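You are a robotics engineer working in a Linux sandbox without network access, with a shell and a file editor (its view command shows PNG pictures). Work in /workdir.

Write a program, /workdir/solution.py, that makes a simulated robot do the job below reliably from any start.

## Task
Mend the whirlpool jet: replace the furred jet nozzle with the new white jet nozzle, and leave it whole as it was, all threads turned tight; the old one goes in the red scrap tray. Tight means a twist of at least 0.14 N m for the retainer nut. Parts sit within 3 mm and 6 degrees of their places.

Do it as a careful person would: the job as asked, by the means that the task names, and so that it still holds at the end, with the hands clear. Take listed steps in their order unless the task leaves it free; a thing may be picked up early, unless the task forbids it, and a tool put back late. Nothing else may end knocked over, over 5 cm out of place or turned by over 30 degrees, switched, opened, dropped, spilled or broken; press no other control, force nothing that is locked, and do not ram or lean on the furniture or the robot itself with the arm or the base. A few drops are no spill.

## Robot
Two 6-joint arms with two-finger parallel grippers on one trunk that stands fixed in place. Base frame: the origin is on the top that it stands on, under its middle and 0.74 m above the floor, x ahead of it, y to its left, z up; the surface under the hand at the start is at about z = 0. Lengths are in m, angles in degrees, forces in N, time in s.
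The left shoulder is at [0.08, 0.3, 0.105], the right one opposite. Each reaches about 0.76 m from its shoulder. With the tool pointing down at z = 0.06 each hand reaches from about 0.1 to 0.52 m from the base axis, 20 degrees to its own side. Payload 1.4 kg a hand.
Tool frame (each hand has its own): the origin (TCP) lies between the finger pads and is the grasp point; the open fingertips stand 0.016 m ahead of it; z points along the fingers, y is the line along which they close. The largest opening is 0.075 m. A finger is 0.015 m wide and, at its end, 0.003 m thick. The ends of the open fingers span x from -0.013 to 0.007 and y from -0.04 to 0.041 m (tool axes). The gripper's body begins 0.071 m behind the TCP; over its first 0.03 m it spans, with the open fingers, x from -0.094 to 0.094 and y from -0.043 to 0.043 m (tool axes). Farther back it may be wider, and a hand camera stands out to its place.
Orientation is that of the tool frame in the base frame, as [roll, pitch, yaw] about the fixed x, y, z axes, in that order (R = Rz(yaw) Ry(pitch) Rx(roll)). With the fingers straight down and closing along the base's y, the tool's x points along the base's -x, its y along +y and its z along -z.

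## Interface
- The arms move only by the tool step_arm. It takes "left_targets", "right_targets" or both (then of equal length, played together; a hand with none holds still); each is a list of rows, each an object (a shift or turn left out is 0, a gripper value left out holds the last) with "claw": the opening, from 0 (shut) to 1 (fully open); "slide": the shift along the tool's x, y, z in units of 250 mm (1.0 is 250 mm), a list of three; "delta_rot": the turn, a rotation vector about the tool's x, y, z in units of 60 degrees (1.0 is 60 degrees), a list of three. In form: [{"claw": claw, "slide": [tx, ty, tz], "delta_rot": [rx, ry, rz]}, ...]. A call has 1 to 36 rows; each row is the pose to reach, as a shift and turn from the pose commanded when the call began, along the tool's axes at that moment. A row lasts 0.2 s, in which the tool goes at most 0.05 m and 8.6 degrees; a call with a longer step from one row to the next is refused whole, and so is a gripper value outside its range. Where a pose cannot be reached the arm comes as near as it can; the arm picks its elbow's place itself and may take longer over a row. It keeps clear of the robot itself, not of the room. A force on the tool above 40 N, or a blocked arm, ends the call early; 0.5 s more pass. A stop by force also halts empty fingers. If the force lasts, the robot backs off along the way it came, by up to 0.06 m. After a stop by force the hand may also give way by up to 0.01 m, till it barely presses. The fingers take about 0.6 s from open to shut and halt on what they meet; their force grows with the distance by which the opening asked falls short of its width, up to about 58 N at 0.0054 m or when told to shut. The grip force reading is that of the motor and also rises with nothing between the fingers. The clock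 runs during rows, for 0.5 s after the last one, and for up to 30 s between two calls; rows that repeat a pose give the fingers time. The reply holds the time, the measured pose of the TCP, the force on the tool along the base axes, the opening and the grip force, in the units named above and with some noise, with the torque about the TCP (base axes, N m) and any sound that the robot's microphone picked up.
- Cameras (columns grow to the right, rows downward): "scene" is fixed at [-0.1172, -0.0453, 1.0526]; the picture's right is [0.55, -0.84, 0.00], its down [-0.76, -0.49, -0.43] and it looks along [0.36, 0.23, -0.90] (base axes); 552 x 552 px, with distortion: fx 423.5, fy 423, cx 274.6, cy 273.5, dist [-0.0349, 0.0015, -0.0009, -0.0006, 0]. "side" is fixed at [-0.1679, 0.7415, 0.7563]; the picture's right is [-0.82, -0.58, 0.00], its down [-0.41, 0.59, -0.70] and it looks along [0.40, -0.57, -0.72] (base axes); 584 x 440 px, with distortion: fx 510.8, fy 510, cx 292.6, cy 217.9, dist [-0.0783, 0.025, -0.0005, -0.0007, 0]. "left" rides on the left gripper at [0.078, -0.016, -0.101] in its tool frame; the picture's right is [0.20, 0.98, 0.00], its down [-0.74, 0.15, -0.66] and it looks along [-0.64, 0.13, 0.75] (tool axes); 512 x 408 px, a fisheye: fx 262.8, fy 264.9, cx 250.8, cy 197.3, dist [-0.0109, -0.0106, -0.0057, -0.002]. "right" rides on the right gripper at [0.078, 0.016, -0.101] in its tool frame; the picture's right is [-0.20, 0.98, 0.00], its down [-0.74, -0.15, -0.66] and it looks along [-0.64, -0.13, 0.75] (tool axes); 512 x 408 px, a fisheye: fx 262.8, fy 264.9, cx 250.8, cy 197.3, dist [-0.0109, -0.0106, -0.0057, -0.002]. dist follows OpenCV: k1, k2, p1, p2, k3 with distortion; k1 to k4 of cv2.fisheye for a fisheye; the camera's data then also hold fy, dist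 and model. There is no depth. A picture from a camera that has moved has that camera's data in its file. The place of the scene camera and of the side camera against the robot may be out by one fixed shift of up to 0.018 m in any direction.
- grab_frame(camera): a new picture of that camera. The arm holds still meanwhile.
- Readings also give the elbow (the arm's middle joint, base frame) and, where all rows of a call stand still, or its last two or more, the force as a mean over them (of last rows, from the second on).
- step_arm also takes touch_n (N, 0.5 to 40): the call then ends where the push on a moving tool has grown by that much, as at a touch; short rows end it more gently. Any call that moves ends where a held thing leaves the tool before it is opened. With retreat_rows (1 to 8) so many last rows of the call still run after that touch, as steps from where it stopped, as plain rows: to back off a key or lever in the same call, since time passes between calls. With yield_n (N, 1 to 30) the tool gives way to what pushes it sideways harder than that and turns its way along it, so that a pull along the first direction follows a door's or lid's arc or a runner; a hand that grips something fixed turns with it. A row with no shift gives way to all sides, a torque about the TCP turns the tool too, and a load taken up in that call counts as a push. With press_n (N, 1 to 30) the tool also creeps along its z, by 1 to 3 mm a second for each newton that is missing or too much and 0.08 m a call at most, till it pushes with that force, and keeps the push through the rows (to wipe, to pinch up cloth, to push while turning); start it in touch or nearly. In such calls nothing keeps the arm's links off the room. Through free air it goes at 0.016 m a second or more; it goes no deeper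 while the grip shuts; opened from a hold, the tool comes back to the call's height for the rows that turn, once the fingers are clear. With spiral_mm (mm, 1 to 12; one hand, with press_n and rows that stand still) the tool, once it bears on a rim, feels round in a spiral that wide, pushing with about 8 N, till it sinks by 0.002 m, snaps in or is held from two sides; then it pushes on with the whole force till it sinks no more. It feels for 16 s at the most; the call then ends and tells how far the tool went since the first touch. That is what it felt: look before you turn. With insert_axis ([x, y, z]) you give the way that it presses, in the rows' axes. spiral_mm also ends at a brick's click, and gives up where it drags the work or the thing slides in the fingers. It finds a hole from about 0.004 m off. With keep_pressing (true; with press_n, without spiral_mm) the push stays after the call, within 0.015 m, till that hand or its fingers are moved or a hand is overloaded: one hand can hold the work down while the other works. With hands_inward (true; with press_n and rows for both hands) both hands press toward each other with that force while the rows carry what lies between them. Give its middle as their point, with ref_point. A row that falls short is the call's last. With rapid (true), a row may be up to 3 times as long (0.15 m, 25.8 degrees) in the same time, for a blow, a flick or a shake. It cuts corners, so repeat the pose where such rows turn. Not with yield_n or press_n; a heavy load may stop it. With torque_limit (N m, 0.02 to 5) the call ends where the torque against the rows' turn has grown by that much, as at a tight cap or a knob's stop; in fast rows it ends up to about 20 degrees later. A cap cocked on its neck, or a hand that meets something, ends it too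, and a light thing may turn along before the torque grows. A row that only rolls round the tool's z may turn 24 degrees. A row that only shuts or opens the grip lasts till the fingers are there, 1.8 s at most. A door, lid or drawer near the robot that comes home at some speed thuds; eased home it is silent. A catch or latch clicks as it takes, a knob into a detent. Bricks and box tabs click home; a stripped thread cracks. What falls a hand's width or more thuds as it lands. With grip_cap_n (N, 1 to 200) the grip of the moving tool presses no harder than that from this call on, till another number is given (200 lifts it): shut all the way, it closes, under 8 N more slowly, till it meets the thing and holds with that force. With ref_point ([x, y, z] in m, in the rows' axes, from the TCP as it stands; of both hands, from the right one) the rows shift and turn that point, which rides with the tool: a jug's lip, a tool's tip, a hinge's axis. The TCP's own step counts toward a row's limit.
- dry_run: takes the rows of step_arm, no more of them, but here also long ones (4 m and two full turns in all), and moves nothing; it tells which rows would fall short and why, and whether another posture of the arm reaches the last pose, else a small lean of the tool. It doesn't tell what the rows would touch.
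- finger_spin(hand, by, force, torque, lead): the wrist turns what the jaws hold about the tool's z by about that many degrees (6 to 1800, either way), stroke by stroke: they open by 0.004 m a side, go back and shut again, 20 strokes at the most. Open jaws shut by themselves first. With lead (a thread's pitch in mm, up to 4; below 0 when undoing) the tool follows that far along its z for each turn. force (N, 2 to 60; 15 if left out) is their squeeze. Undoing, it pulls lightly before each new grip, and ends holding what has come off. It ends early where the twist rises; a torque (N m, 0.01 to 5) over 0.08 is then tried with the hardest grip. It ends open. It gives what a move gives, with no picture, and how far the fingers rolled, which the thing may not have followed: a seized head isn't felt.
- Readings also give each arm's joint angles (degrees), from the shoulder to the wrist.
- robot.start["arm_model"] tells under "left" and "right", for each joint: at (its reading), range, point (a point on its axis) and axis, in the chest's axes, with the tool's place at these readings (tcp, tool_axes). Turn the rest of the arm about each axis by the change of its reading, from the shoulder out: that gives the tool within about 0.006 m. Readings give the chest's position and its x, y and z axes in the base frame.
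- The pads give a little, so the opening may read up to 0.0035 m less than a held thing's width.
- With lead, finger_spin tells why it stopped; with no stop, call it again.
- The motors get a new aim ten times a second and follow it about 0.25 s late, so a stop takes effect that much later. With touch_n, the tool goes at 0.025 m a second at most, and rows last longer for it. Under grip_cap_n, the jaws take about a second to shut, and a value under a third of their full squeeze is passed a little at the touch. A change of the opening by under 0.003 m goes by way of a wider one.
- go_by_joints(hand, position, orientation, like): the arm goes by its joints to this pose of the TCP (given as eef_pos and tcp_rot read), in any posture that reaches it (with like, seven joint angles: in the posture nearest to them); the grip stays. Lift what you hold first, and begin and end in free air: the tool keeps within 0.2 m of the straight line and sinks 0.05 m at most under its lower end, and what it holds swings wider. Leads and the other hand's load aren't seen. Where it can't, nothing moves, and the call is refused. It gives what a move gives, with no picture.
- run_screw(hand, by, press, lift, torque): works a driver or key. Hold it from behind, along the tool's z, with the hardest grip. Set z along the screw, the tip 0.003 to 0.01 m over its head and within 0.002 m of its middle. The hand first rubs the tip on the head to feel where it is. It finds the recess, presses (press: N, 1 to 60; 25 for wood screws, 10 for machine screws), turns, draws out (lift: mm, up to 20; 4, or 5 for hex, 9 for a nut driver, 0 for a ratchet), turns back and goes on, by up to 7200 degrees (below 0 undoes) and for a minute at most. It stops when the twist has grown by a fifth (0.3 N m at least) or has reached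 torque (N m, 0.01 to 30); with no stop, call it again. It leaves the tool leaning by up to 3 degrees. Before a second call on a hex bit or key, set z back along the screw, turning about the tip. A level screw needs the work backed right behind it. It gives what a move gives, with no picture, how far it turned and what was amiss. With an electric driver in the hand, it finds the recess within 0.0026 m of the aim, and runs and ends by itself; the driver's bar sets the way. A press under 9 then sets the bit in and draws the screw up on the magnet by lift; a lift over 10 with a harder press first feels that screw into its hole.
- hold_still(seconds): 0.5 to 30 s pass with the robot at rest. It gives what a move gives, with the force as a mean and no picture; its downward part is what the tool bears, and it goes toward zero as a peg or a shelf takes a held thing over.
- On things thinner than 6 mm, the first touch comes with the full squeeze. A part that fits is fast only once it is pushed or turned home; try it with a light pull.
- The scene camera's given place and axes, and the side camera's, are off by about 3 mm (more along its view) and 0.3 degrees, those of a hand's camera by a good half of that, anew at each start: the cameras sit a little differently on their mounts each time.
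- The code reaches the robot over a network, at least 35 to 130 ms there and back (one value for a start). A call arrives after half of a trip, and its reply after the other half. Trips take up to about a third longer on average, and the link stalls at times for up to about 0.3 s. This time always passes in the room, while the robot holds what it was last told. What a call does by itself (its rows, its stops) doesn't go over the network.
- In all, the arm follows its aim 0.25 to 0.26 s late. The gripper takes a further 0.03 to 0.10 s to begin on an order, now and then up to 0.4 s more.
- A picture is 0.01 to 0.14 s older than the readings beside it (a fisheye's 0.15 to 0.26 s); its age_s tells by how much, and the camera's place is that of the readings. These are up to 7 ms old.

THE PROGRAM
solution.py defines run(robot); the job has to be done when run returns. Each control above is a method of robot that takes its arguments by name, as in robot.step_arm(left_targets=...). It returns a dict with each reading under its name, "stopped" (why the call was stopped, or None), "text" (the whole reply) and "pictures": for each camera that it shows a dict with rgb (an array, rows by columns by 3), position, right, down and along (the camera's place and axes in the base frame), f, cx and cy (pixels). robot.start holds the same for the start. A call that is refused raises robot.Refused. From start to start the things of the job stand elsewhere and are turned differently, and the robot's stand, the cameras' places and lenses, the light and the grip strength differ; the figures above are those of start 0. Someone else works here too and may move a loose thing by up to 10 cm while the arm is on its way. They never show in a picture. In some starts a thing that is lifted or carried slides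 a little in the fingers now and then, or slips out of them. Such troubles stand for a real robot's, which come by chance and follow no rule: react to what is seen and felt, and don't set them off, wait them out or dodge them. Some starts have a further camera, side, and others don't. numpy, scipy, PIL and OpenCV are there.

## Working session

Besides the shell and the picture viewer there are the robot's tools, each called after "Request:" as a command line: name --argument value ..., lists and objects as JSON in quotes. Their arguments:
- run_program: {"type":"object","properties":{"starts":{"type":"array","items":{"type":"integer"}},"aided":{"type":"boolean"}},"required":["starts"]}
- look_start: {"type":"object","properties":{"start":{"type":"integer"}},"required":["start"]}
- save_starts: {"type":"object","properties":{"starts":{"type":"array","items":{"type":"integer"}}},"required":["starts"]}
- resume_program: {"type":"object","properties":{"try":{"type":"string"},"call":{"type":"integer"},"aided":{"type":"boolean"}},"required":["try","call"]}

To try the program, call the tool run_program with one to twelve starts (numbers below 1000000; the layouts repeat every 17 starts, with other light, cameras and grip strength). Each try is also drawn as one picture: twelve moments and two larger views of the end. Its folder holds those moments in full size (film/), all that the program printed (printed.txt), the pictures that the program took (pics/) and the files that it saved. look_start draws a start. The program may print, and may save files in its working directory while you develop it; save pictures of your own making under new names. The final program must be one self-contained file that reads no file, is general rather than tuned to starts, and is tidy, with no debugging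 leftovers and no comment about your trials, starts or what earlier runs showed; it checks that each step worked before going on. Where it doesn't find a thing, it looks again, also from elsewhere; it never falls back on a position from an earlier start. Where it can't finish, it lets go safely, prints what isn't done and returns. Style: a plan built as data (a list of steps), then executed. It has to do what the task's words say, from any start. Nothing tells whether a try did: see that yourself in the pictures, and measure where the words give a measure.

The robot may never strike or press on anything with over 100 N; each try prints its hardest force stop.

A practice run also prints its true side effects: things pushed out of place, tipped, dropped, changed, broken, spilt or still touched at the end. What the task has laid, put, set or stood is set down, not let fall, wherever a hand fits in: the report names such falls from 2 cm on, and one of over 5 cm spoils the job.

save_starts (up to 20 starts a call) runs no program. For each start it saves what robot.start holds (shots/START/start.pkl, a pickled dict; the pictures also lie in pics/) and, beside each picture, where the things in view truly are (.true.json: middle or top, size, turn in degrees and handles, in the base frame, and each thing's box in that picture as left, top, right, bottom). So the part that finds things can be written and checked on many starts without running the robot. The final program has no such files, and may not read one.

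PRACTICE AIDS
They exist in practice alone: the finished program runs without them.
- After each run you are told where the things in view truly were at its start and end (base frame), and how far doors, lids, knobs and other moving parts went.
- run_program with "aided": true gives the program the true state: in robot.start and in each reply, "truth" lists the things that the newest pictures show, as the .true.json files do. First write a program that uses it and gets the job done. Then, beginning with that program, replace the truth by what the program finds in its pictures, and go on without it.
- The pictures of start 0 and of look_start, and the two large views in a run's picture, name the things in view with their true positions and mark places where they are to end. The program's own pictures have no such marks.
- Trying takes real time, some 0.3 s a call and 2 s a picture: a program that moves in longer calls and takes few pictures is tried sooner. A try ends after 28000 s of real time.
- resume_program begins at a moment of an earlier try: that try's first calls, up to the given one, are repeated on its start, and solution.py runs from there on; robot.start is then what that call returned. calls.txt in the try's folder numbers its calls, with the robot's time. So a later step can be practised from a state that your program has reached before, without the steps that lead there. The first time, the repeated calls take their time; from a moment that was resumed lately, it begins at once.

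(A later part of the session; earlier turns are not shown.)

Request:
run_program --starts '[39,42,47,48,49,50,51,52]' --aided true

```text
start 39: the program ran to its end; ended at 670 s after 549 calls; force stops 0; side effects: none; picture: runs/028_start39/film.png
truly, at the start (base frame, m): white jet nozzle middle [0.15, 0.395, 0.018], turned 64.0 degrees; retainer nut middle [0.23, 0.287, 0.074], turned -90.0 degrees; chrome trim ring middle [0.23, 0.287, 0.073], turned -90.0 degrees; furred jet nozzle middle [0.23, 0.287, 0.083], turned -90.0 degrees; jet scrap top [0.274, 0.433, 0.004], turned -97.0 degrees; jet leaflet middle [0.503, 0.272, 0.133], turned -94.0 degrees; drain cover middle [0.36, -0.333, 0.004], turned -90.0 degrees; drain leaflet middle [0.544, -0.243, 0.133], turned -90.0 degrees; red scrap tray middle [0.274, 0.433, 0.013], turned -97.0 degrees; green mosaic tile middle [0.388, -0.088, 0.006], turned -88.0 degrees; white mosaic tile middle [0.308, -0.088, 0.006], turned -87.0 degrees; green mosaic tile middle [0.228, -0.088, 0.006], turned -95.0 degrees; spacer block middle [0.145, -0.203, 0.007], turned 0.0 degrees; blue mosaic tile middle [0.388, -0.003, 0.006], turned -92.0 degrees; blue mosaic tile middle [0.308, -0.003, 0.006], turned -86.0 degrees; spacer block middle [0.145, -0.103, 0.007], turned 0.0 degrees
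truly, at the end (base frame, m): white jet nozzle middle [0.229, 0.287, 0.083], turned -30.0 degrees; retainer nut middle [0.23, 0.287, 0.074], turned -16.0 degrees; chrome trim ring middle [0.23, 0.287, 0.073], turned -90.0 degrees; furred jet nozzle middle [0.274, 0.434, 0.022], turned -93.0 degrees; jet scrap top [0.274, 0.433, 0.004], turned -97.0 degrees; drain cover middle [0.36, -0.333, 0.004], turned -90.0 degrees; drain leaflet middle [0.544, -0.243, 0.133], turned -90.0 degrees; red scrap tray middle [0.274, 0.433, 0.013], turned -97.0 degrees; green mosaic tile middle [0.388, -0.088, 0.006], turned -88.0 degrees; white mosaic tile middle [0.308, -0.088, 0.006], turned -87.0 degrees; jet leaflet middle [0.503, 0.272, 0.133], turned -94.0 degrees; green mosaic tile middle [0.228, -0.088, 0.006], turned -95.0 degrees; spacer block middle [0.145, -0.203, 0.007], turned 0.0 degrees; blue mosaic tile middle [0.388, -0.003, 0.006], turned -92.0 degrees; white mosaic tile middle [0.228, -0.003, 0.006], turned -93.0 degrees; blue mosaic tile middle [0.308, -0.003, 0.006], turned -86.0 degrees

start 42: the program ran to its end; ended at 625 s after 488 calls; force stops 0; side effects: none; picture: runs/028_start42/film.png
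truly, at the start (base frame, m): white jet nozzle middle [0.252, 0.084, 0.018], turned -63.0 degrees; chrome trim ring middle [0.23, 0.287, 0.073], turned -90.0 degrees; furred jet nozzle middle [0.23, 0.287, 0.083], turned -90.0 degrees; jet scrap top [0.225, 0.439, 0.004], turned -74.0 degrees; jet leaflet middle [0.5, 0.282, 0.133], turned -80.0 degrees; drain cover middle [0.36, -0.333, 0.004], turned -90.0 degrees; drain leaflet middle [0.544, -0.243, 0.133], turned -90.0 degrees; green mosaic tile middle [0.388, -0.088, 0.006], turned -88.0 degrees; white mosaic tile middle [0.308, -0.088, 0.006], turned -87.0 degrees; red scrap tray middle [0.225, 0.439, 0.013], turned -74.0 degrees; green mosaic tile middle [0.228, -0.088, 0.006], turned -95.0 degrees; spacer block middle [0.145, -0.203, 0.007], turned 0.0 degrees; blue mosaic tile middle [0.388, -0.003, 0.006], turned -92.0 degrees; blue mosaic tile middle [0.308, -0.003, 0.006], turned -86.0 degrees; spacer block middle [0.145, -0.103, 0.007], turned 0.0 degrees; white mosaic tile middle [0.228, -0.003, 0.006], turned -93.0 degrees
truly, at the end (base frame, m): white jet nozzle middle [0.23, 0.287, 0.083], turned -21.0 degrees; retainer nut middle [0.23, 0.287, 0.074], turned -3.0 degrees; chrome trim ring middle [0.23, 0.287, 0.073], turned -91.0 degrees; furred jet nozzle middle [0.228, 0.441, 0.022], turned -109.0 degrees; jet scrap top [0.225, 0.439, 0.004], turned -74.0 degrees; drain cover middle [0.36, -0.333, 0.004], turned -90.0 degrees; drain leaflet middle [0.544, -0.243, 0.133], turned -90.0 degrees; red scrap tray middle [0.225, 0.439, 0.013], turned -74.0 degrees; green mosaic tile middle [0.388, -0.088, 0.006], turned -88.0 degrees; white mosaic tile middle [0.308, -0.088, 0.006], turned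 -87.0 degrees; jet leaflet middle [0.5, 0.282, 0.133], turned -80.0 degrees; green mosaic tile middle [0.228, -0.088, 0.006], turned -95.0 degrees; spacer block middle [0.145, -0.203, 0.007], turned 0.0 degrees; blue mosaic tile middle [0.388, -0.003, 0.006], turned -92.0 degrees; blue mosaic tile middle [0.308, -0.003, 0.006], turned -86.0 degrees; white mosaic tile middle [0.228, -0.003, 0.006], turned -93.0 degrees

start 47: the program ran to its end; ended at 607 s after 494 calls; force stops 0; side effects: none; picture: runs/028_start47/film.png
truly, at the start (base frame, m): white jet nozzle middle [0.145, 0.164, 0.018], turned -60.0 degrees; retainer nut middle [0.23, 0.287, 0.074], turned -90.0 degrees; chrome trim ring middle [0.23, 0.287, 0.073], turned -90.0 degrees; furred jet nozzle middle [0.23, 0.287, 0.083], turned -90.0 degrees; jet scrap top [0.171, 0.446, 0.004], turned -97.0 degrees; drain cover middle [0.36, -0.333, 0.004], turned -90.0 degrees; drain leaflet middle [0.544, -0.243, 0.133], turned -90.0 degrees; jet leaflet middle [0.468, 0.277, 0.133], turned -92.0 degrees; red scrap tray middle [0.171, 0.446, 0.013], turned -97.0 degrees; green mosaic tile middle [0.388, -0.088, 0.006], turned -88.0 degrees; white mosaic tile middle [0.308, -0.088, 0.006], turned -87.0 degrees; green mosaic tile middle [0.228, -0.088, 0.006], turned -95.0 degrees; spacer block middle [0.145, -0.203, 0.007], turned 0.0 degrees; blue mosaic tile middle [0.388, -0.003, 0.006], turned -92.0 degrees; blue mosaic tile middle [0.308, -0.003, 0.006], turned -86.0 degrees; white mosaic tile middle [0.228, -0.003, 0.006], turned -93.0 degrees
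truly, at the end (base frame, m): white jet nozzle middle [0.231, 0.287, 0.083], turned -27.0 degrees; retainer nut middle [0.23, 0.287, 0.074], turned -24.0 degrees; chrome trim ring middle [0.23, 0.287, 0.073], turned -90.0 degrees; furred jet nozzle middle [0.17, 0.444, 0.022], turned -132.0 degrees; jet scrap top [0.171, 0.446, 0.004], turned -97.0 degrees; drain cover middle [0.36, -0.333, 0.004], turned -90.0 degrees; drain leaflet middle [0.544, -0.243, 0.133], turned -90.0 degrees; red scrap tray middle [0.171, 0.446, 0.013], turned -97.0 degrees; green mosaic tile middle [0.388, -0.088, 0.006], turned -88.0 degrees; jet leaflet middle [0.468, 0.277, 0.133], turned -92.0 degrees; white mosaic tile middle [0.308, -0.088, 0.006], turned -87.0 degrees; green mosaic tile middle [0.228, -0.088, 0.006], turned -95.0 degrees; spacer block middle [0.145, -0.203, 0.007], turned 0.0 degrees; blue mosaic tile middle [0.388, -0.003, 0.006], turned -92.0 degrees; white mosaic tile middle [0.228, -0.003, 0.006], turned -93.0 degrees; blue mosaic tile middle [0.308, -0.003, 0.006], turned -86.0 degrees

start 48: the program ran to its end; ended at 599 s after 515 calls; force stops 0; side effects: none; picture: runs/028_start48/film.png
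truly, at the start (base frame, m): white jet nozzle middle [0.149, 0.02, 0.018], turned 107.0 degrees; retainer nut middle [0.28, 0.137, 0.074], turned -90.0 degrees; chrome trim ring middle [0.28, 0.137, 0.073], turned -90.0 degrees; furred jet nozzle middle [0.28, 0.137, 0.083], turned -90.0 degrees; jet scrap top [0.243, 0.308, 0.004], turned -78.0 degrees; white mosaic tile middle [0.358, -0.238, 0.006], turned -87.0 degrees; green mosaic tile middle [0.438, -0.238, 0.006], turned -88.0 degrees; green mosaic tile middle [0.278, -0.238, 0.006], turned -95.0 degrees; blue mosaic tile middle [0.358, -0.153, 0.006], turned -86.0 degrees; blue mosaic tile middle [0.438, -0.153, 0.006], turned -92.0 degrees; red scrap tray middle [0.243, 0.308, 0.013], turned -78.0 degrees; drain leaflet middle [0.594, -0.393, 0.133], turned -90.0 degrees; white mosaic tile middle [0.278, -0.153, 0.006], turned -93.0 degrees; drain cover middle [0.41, -0.483, 0.004], turned -90.0 degrees; jet leaflet middle [0.526, 0.098, 0.133], turned -89.0 degrees; spacer block middle [0.195, -0.253, 0.007], turned 0.0 degrees
truly, at the end (base frame, m): white jet nozzle middle [0.279, 0.137, 0.083], turned 150.0 degrees; retainer nut middle [0.207, -0.016, 0.011], turned -153.0 degrees; chrome trim ring middle [0.148, 0.149, 0.017], turned -144.0 degrees; furred jet nozzle middle [0.243, 0.307, 0.022], turned -50.0 degrees; jet scrap top [0.243, 0.308, 0.004], turned -78.0 degrees; white mosaic tile middle [0.358, -0.238, 0.006], turned -87.0 degrees; green mosaic tile middle [0.438, -0.238, 0.006], turned -88.0 degrees; green mosaic tile middle [0.278, -0.238, 0.006], turned -95.0 degrees; blue mosaic tile middle [0.358, -0.153, 0.006], turned -86.0 degrees; blue mosaic tile middle [0.438, -0.153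, 0.006], turned -92.0 degrees; hair basket middle [0.2, -0.153, 0.023], turned -90.0 degrees; drain leaflet middle [0.594, -0.393, 0.133], turned -90.0 degrees; white mosaic tile middle [0.278, -0.153, 0.006], turned -93.0 degrees; drain cover middle [0.41, -0.483, 0.004], turned -90.0 degrees; spacer block middle [0.195, -0.253, 0.007], turned 0.0 degrees; spacer block middle [0.195, -0.353, 0.007], turned 0.0 degrees

start 49: the program ran to its end; ended at 647 s after 537 calls; force stops 0; side effects: none; picture: runs/028_start49/film.png
truly, at the start (base frame, m): white jet nozzle middle [0.265, 0.009, 0.018], turned 176.0 degrees; chrome trim ring middle [0.28, 0.137, 0.073], turned -90.0 degrees; furred jet nozzle middle [0.28, 0.137, 0.083], turned -90.0 degrees; jet scrap top [0.235, 0.286, 0.004], turned -59.0 degrees; white mosaic tile middle [0.358, -0.238, 0.006], turned -87.0 degrees; green mosaic tile middle [0.438, -0.238, 0.006], turned -88.0 degrees; green mosaic tile middle [0.278, -0.238, 0.006], turned -95.0 degrees; blue mosaic tile middle [0.358, -0.153, 0.006], turned -86.0 degrees; blue mosaic tile middle [0.438, -0.153, 0.006], turned -92.0 degrees; jet leaflet middle [0.515, 0.136, 0.133], turned -88.0 degrees; red scrap tray middle [0.235, 0.286, 0.013], turned -59.0 degrees; drain leaflet middle [0.594, -0.393, 0.133], turned -90.0 degrees; white mosaic tile middle [0.278, -0.153, 0.006], turned -93.0 degrees; drain cover middle [0.41, -0.483, 0.004], turned -90.0 degrees; spacer block middle [0.195, -0.253, 0.007], turned 0.0 degrees; spacer block middle [0.195, -0.353, 0.007], turned 0.0 degrees
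truly, at the end (base frame, m): white jet nozzle middle [0.28, 0.137, 0.083], turned -171.0 degrees; retainer nut middle [0.28, 0.137, 0.074], turned -31.0 degrees; chrome trim ring middle [0.28, 0.137, 0.073], turned -81.0 degrees; furred jet nozzle middle [0.231, 0.288, 0.022], turned -56.0 degrees; jet scrap top [0.235, 0.286, 0.004], turned -59.0 degrees; white mosaic tile middle [0.358, -0.238, 0.006], turned -87.0 degrees; green mosaic tile middle [0.438, -0.238, 0.006], turned -88.0 degrees; green mosaic tile middle [0.278, -0.238, 0.006], turned -95.0 degrees; blue mosaic tile middle [0.358, -0.153, 0.006], turned -86.0 degrees; blue mosaic tile middle [0.438, -0.153, 0.006], turned -92.0 degrees; drain leaflet middle [0.594, -0.393, 0.133], turned -90.0 degrees; red scrap tray middle [0.235, 0.286, 0.013], turned -59.0 degrees; white mosaic tile middle [0.278, -0.153, 0.006], turned -93.0 degrees; drain cover middle [0.41, -0.483, 0.004], turned -90.0 degrees; spacer block middle [0.195, -0.253, 0.007], turned 0.0 degrees; jet leaflet middle [0.515, 0.136, 0.133], turned -88.0 degrees

start 50: the program ran to its end; ended at 1116 s after 1127 calls; force stops 0; side effects: none; picture: runs/028_start50/film.png
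truly, at the start (base frame, m): white jet nozzle middle [0.205, 0.165, 0.018], turned 177.0 degrees; retainer nut middle [0.28, 0.137, 0.074], turned -90.0 degrees; chrome trim ring middle [0.28, 0.137, 0.073], turned -90.0 degrees; furred jet nozzle middle [0.28, 0.137, 0.083], turned -90.0 degrees; jet scrap top [0.093, 0.137, 0.004], turned -19.0 degrees; white mosaic tile middle [0.358, -0.238, 0.006], turned -87.0 degrees; green mosaic tile middle [0.438, -0.238, 0.006], turned -88.0 degrees; green mosaic tile middle [0.278, -0.238, 0.006], turned -95.0 degrees; blue mosaic tile middle [0.358, -0.153, 0.006], turned -86.0 degrees; blue mosaic tile middle [0.438, -0.153, 0.006], turned -92.0 degrees; drain leaflet middle [0.594, -0.393, 0.133], turned -90.0 degrees; white mosaic tile middle [0.278, -0.153, 0.006], turned -93.0 degrees; drain cover middle [0.41, -0.483, 0.004], turned -90.0 degrees; spacer block middle [0.195, -0.253, 0.007], turned 0.0 degrees; jet leaflet middle [0.572, 0.122, 0.133], turned -90.0 degrees; spacer block middle [0.195, -0.353, 0.007], turned 0.0 degrees
truly, at the end (base frame, m): white jet nozzle middle [0.28, 0.138, 0.083], turned 163.0 degrees; retainer nut middle [0.388, 0.268, 0.011], turned 100.0 degrees; chrome trim ring middle [0.196, -0.001, 0.017], turned -121.0 degrees; furred jet nozzle middle [0.094, 0.141, 0.022], turned -120.0 degrees; jet scrap top [0.093, 0.137, 0.004], turned -19.0 degrees; white mosaic tile middle [0.358, -0.238, 0.006], turned -87.0 degrees; green mosaic tile middle [0.438, -0.238, 0.006], turned -88.0 degrees; green mosaic tile middle [0.278, -0.238, 0.006], turned -95.0 degrees; blue mosaic tile middle [0.358, -0.153, 0.006], turned -86.0 degrees; blue mosaic tile middle [0.438, -0.153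, 0.006], turned -92.0 degrees; drain leaflet middle [0.594, -0.393, 0.133], turned -90.0 degrees; white mosaic tile middle [0.278, -0.153, 0.006], turned -93.0 degrees; drain cover middle [0.41, -0.483, 0.004], turned -90.0 degrees; spacer block middle [0.195, -0.253, 0.007], turned 0.0 degrees; jet leaflet middle [0.572, 0.122, 0.133], turned -90.0 degrees; spacer block middle [0.195, -0.353, 0.007], turned 0.0 degrees

start 51: the program ran to its end; ended at 655 s after 497 calls; force stops 0; side effects: none; picture: runs/028_start51/film.png
truly, at the start (base frame, m): white jet nozzle middle [0.115, 0.183, 0.018], turned -78.0 degrees; chrome trim ring middle [0.23, 0.287, 0.073], turned -90.0 degrees; furred jet nozzle middle [0.23, 0.287, 0.083], turned -90.0 degrees; jet leaflet middle [0.508, 0.281, 0.133], turned -98.0 degrees; drain cover middle [0.36, -0.333, 0.004], turned -90.0 degrees; drain leaflet middle [0.544, -0.243, 0.133], turned -90.0 degrees; green mosaic tile middle [0.388, -0.088, 0.006], turned -88.0 degrees; white mosaic tile middle [0.308, -0.088, 0.006], turned -87.0 degrees; green mosaic tile middle [0.228, -0.088, 0.006], turned -95.0 degrees; spacer block middle [0.145, -0.203, 0.007], turned 0.0 degrees; red scrap tray middle [0.152, 0.442, 0.013], turned -107.0 degrees; blue mosaic tile middle [0.388, -0.003, 0.006], turned -92.0 degrees; blue mosaic tile middle [0.308, -0.003, 0.006], turned -86.0 degrees; spacer block middle [0.145, -0.103, 0.007], turned 0.0 degrees; white mosaic tile middle [0.228, -0.003, 0.006], turned -93.0 degrees; plug middle [0.73, 0.492, 0.134], turned 0.0 degrees
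truly, at the end (base frame, m): white jet nozzle middle [0.231, 0.287, 0.083], turned -48.0 degrees; retainer nut middle [0.23, 0.287, 0.074], turned -26.0 degrees; chrome trim ring middle [0.23, 0.287, 0.073], turned -90.0 degrees; furred jet nozzle middle [0.158, 0.443, 0.022], turned -128.0 degrees; jet scrap top [0.152, 0.443, 0.004], turned -107.0 degrees; drain cover middle [0.36, -0.333, 0.004], turned -90.0 degrees; drain leaflet middle [0.544, -0.243, 0.133], turned -90.0 degrees; red scrap tray middle [0.152, 0.443, 0.013], turned -107.0 degrees; green mosaic tile middle [0.388, -0.088, 0.006], turned -88.0 degrees; white mosaic tile middle [0.308, -0.088, 0.006], turned -87.0 degrees; jet leaflet middle [0.508, 0.281, 0.133], turned -98.0 degrees; green mosaic tile middle [0.228, -0.088, 0.006], turned -95.0 degrees; spacer block middle [0.145, -0.203, 0.007], turned 0.0 degrees; blue mosaic tile middle [0.388, -0.003, 0.006], turned -92.0 degrees; blue mosaic tile middle [0.308, -0.003, 0.006], turned -86.0 degrees; white mosaic tile middle [0.228, -0.003, 0.006], turned -93.0 degrees

start 52: the program ran to its end; ended at 605 s after 463 calls; force stops 0; side effects: none; picture: runs/028_start52/film.png
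truly, at the start (base frame, m): white jet nozzle middle [0.346, 0.023, 0.018], turned 143.0 degrees; retainer nut middle [0.28, 0.137, 0.074], turned -90.0 degrees; chrome trim ring middle [0.28, 0.137, 0.073], turned -90.0 degrees; furred jet nozzle middle [0.28, 0.137, 0.083], turned -90.0 degrees; jet scrap top [0.137, 0.053, 0.004], turned -43.0 degrees; green mosaic tile middle [0.438, -0.238, 0.006], turned -88.0 degrees; white mosaic tile middle [0.358, -0.238, 0.006], turned -87.0 degrees; green mosaic tile middle [0.278, -0.238, 0.006], turned -95.0 degrees; blue mosaic tile middle [0.438, -0.153, 0.006], turned -92.0 degrees; blue mosaic tile middle [0.358, -0.153, 0.006], turned -86.0 degrees; drain leaflet middle [0.594, -0.393, 0.133], turned -90.0 degrees; white mosaic tile middle [0.278, -0.153, 0.006], turned -93.0 degrees; jet leaflet middle [0.537, 0.116, 0.133], turned -99.0 degrees; drain cover middle [0.41, -0.483, 0.004], turned -90.0 degrees; spacer block middle [0.195, -0.253, 0.007], turned 0.0 degrees; spacer block middle [0.195, -0.353, 0.007], turned 0.0 degrees
truly, at the end (base frame, m): white jet nozzle middle [0.281, 0.137, 0.083], turned 161.0 degrees; retainer nut middle [0.28, 0.137, 0.074], turned -25.0 degrees; chrome trim ring middle [0.28, 0.137, 0.073], turned -90.0 degrees; furred jet nozzle middle [0.135, 0.053, 0.022], turned -125.0 degrees; jet scrap top [0.137, 0.054, 0.004], turned -43.0 degrees; green mosaic tile middle [0.438, -0.238, 0.006], turned -88.0 degrees; white mosaic tile middle [0.358, -0.238, 0.006], turned -87.0 degrees; green mosaic tile middle [0.278, -0.238, 0.006], turned -95.0 degrees; blue mosaic tile middle [0.438, -0.153, 0.006], turned -92.0 degrees; blue mosaic tile middle [0.358, -0.153,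 0.006], turned -86.0 degrees; drain leaflet middle [0.594, -0.393, 0.133], turned -90.0 degrees; white mosaic tile middle [0.278, -0.153, 0.006], turned -93.0 degrees; red scrap tray middle [0.137, 0.054, 0.013], turned -43.0 degrees; drain cover middle [0.41, -0.483, 0.004], turned -90.0 degrees; spacer block middle [0.195, -0.253, 0.007], turned 0.0 degrees; spacer block middle [0.195, -0.353, 0.007], turned 0.0 degrees
```

```bash
cd /workdir && cp -r src dev/src_028 && python3 dev/ev.py 028; cat dev/ev.py; cat dev/lg.sh; cat dev/trace.py
```

```text
## 028_start39 calls 550 t670 lower 3 3 -1 2 -2 0 -3 | 
## 028_start42 calls 489 t624 lower -3 -4 -3 1 -2 -4 | 
## 028_start47 calls 495 t607 lower 2 1 -1 -0 -0 -2 | 
## 028_start48 calls 516 t599 lower 0 2 -4 -1 13 13 13 5 9 2 | 
     [371] screw the retainer nut on tight: the retainer nut does not go into its place
     [408] screw the retainer nut on tight: the retainer nut does not go into its place
     [436] screw the retainer nut on tight: the retainer nut does not go into its place
     [475] screw the retainer nut on tight: the retainer nut does not go into its place
     [515] not done: screw the retainer nut on tight; snap the trim ring on; stand clear
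## 028_start49 calls 538 t647 lower -1 -0 -0 -1 0 -1 26 -3 | 
     [498] snap the trim ring on: the trim ring does not go into its place
## 028_start50 calls 1128 t1116 lower 1 -2 1 2 1 -2 -2 -2 -2 -2 -2 -2 -1 -1 -2 -1 -1 -2 -2 -1 -2 | 
     [511] screw the retainer nut on tight: the retainer nut does not stay straight in the fingers
     [714] screw the retainer nut on tight: the retainer nut does not stay straight in the fingers
     [919] screw the retainer nut on tight: the retainer nut does not stay straight in the fingers
     [1122] screw the retainer nut on tight: the retainer nut does not stay straight in the fingers
     [1127] not done: screw the retainer nut on tight; snap the trim ring on; stand clear
## 028_start51 calls 498 t655 lower -0 -1 1 -1 0 24 -2 | 
## 028_start52 calls 464 t604 lower -0 2 -0 -1 -0 -2 | 
# ev.py RUNPREFIX : troubles, events and final truth of each try
import pickle,glob,sys,re,numpy as np
S={'white jet nozzle':'W','chrome trim ring':'R','furred jet nozzle':'F','retainer nut':'N','red scrap tray':'T'}
for d in sorted(glob.glob('/workdir/runs/%s_*'%sys.argv[1]),key=lambda s:int(s.split('start')[1])):
    try: c=pickle.load(open(d+'/calls.pkl','rb'))
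    except Exception: print('##',d[14:],'no calls'); continue
    log=open(d+'/log.txt').read().split('\n'); last={}; ev=[]
    for i,(n,k,o) in enumerate(c):
        for t in o.get('truth',[]):
            if 'centre' in t and t['name'] in S:
                p=np.array(t['centre']); q=last.get(t['name'])
                if q is not None and np.linalg.norm(p-q[0])>0.012 and p[2]<0.03 and q[0][2]<0.03: ev.append('%s moved@%d'%(S[t['name']],i))
                if t['tilt']>15 and (q is None or q[1]<=15): ev.append('%s tilt%d@%d'%(S[t['name']],t['tilt'],i))
                last[t['name']]=(p,t['tilt'])
    T=[o['t'] for _,_,o in c if 't' in o][-1]
    print('##',d[14:],'calls',len(c),'t%.0f'%T,'lower',' '.join('%.0f'%(1000*float(l.split('->')[1])) for l in log if ' lower ' in l),'|',' '.join(ev))
    for l in log:
        if re.match(r'\[\d+\] [a-z]',l) or 'Error' in l: print('    ',l[:150])
        elif re.search('leant|stopped in|out of reach',l): print('    ',l.split(']')[0]+']',re.sub(r'.*? w [\d.]+ ','',l)[:150]) if 'twist' not in l and 'torque' not in l else None
#!/bin/bash
# lg.sh run from to
awk -F'[][]' -v n=${2:-0} -v m=${3:-99999} '$2+0>=n && $2+0<=m || $2==""' /workdir/runs/${1%/}/log.txt | sed "s/'//g; s/  */ /g; s/, /,/g; s/\[ /[/g; s/ \]/]/g; s/\. / /g; s/\.\]/]/g"

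# ---- development tracing ----
np.set_printoptions(precision=1,suppress=True,linewidth=220)
_SHORT={'white jet nozzle':'W','chrome trim ring':'R','furred jet nozzle':'F','retainer nut':'N','red scrap tray':'T','seat ring':'S'}
def _fmt(x):
    if isinstance(x,Part): return x.name
    if isinstance(x,View): return 'view'
    if isinstance(x,np.ndarray) and x.shape==(4,4): return '<%s z%s y%.0f>'%(x[:3,3]*1000,np.degrees(x[:2,2]),heading(x[:3,0]))
    if isinstance(x,np.ndarray): return str(x*1000) if x.size<=3 else '..'
    if isinstance(x,(float,np.floating)): return '%.3g'%x
    if isinstance(x,(tuple,list)): return '('+', '.join(_fmt(y) for y in x[:5])+')'
    return str(x)
def _wrap(owner,name,before=False,after=None,args=True):
    f=owner[name] if isinstance(owner,dict) else getattr(owner,name)
    def g(*a,**k):
        b=a if isinstance(owner,dict) else a[1:]
        if before: print('==',name,_fmt(b) if args else '')
        r=f(*a,**k)
        if after: after(name,a,k,r)
        return r
    if isinstance(owner,dict): owner[name]=g
    else: setattr(owner,name,g)
def _play(n,a,k,r):
    s=a[0]; o=s.reply; h=s.hand
    ex=[l for l in o['text'].split('\n') if not l.startswith(('t:','left_','right_','chest','left joints','right joints'))]
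    print('  mv t%.0f n%d'%(o['t'],len(a[1])),_fmt(s.pose),'lag',a[1][-1]-s.joints,'F',np.array(o.get(h+'_mean force',o[h+'_force'])),'Tz %.2f w %.1f'%(o[h+'_torque'][2],o[h+'_grip_width']*1000),ex or '')
def _truth(n,a,k,r):
    o=REC.calls[-1][2]
    print('  look',' '.join('%s%s/%.0f/%.0f'%(_SHORT[t['name']],np.round(np.array(t['centre'])*1000).astype(int),t['yaw'],t['tilt']) for t in o.get('truth',[]) if t['name'] in _SHORT))
_res=lambda n,a,k,r: print('  ',n,_fmt([x for x in a if isinstance(x,Part)]),'->',_fmt(r))
_wrap(Arm,'play',after=_play); _wrap(Arm,'look',after=_truth); _wrap(Arm,'find_fingers',after=_res)
for _n in ['fit_part','find_plate','in_tray']: _wrap(globals(),_n,after=_res)
_wrap(Workplace,'see_jet',after=lambda n,a,k,r:print('   jet',_fmt(a[0].jet),'held',_fmt(inverse(a[0].jet)@a[0].arm.pose@a[0].in_hand) if a[0].held else ''))
_wrap(Workplace,'see_held',after=lambda n,a,k,r:print('   in_hand',_fmt(a[0].in_hand)))
_wrap(Workplace,'see_tray',after=lambda n,a,k,r:print('   tray',r,_fmt(a[0].tray)))
_wrap(Arm,'keeps_off_itself',after=lambda n,a,k,r:r or print('   DRY',REC.calls[-1][2]['text'][:90]))
for _n in ['see_fitted','likely_places']: _wrap(Workplace,_n,after=_res)
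for _n in ['rub','lower','plan_grip','tighten','confirm','sits']: _wrap(Job,_n,after=_res)
def _step(t,f):
    def g(job,*p):
        global JOB
        JOB=job; print('=====',t); r=f(job,*p)
        if 'survey' in t: print('   offsets',job.arm.chain.home-job.arm.actual.home,'jet',_fmt(job.jet),'mount',_fmt(job.arm.mount),job.scene_shift*1000,'wall',job.walls[0].pose[1,3]-1)
        return r
    return g
PLAN=[(s[0],_step(s[0],s[1]),*s[2:]) for s in PLAN]
```

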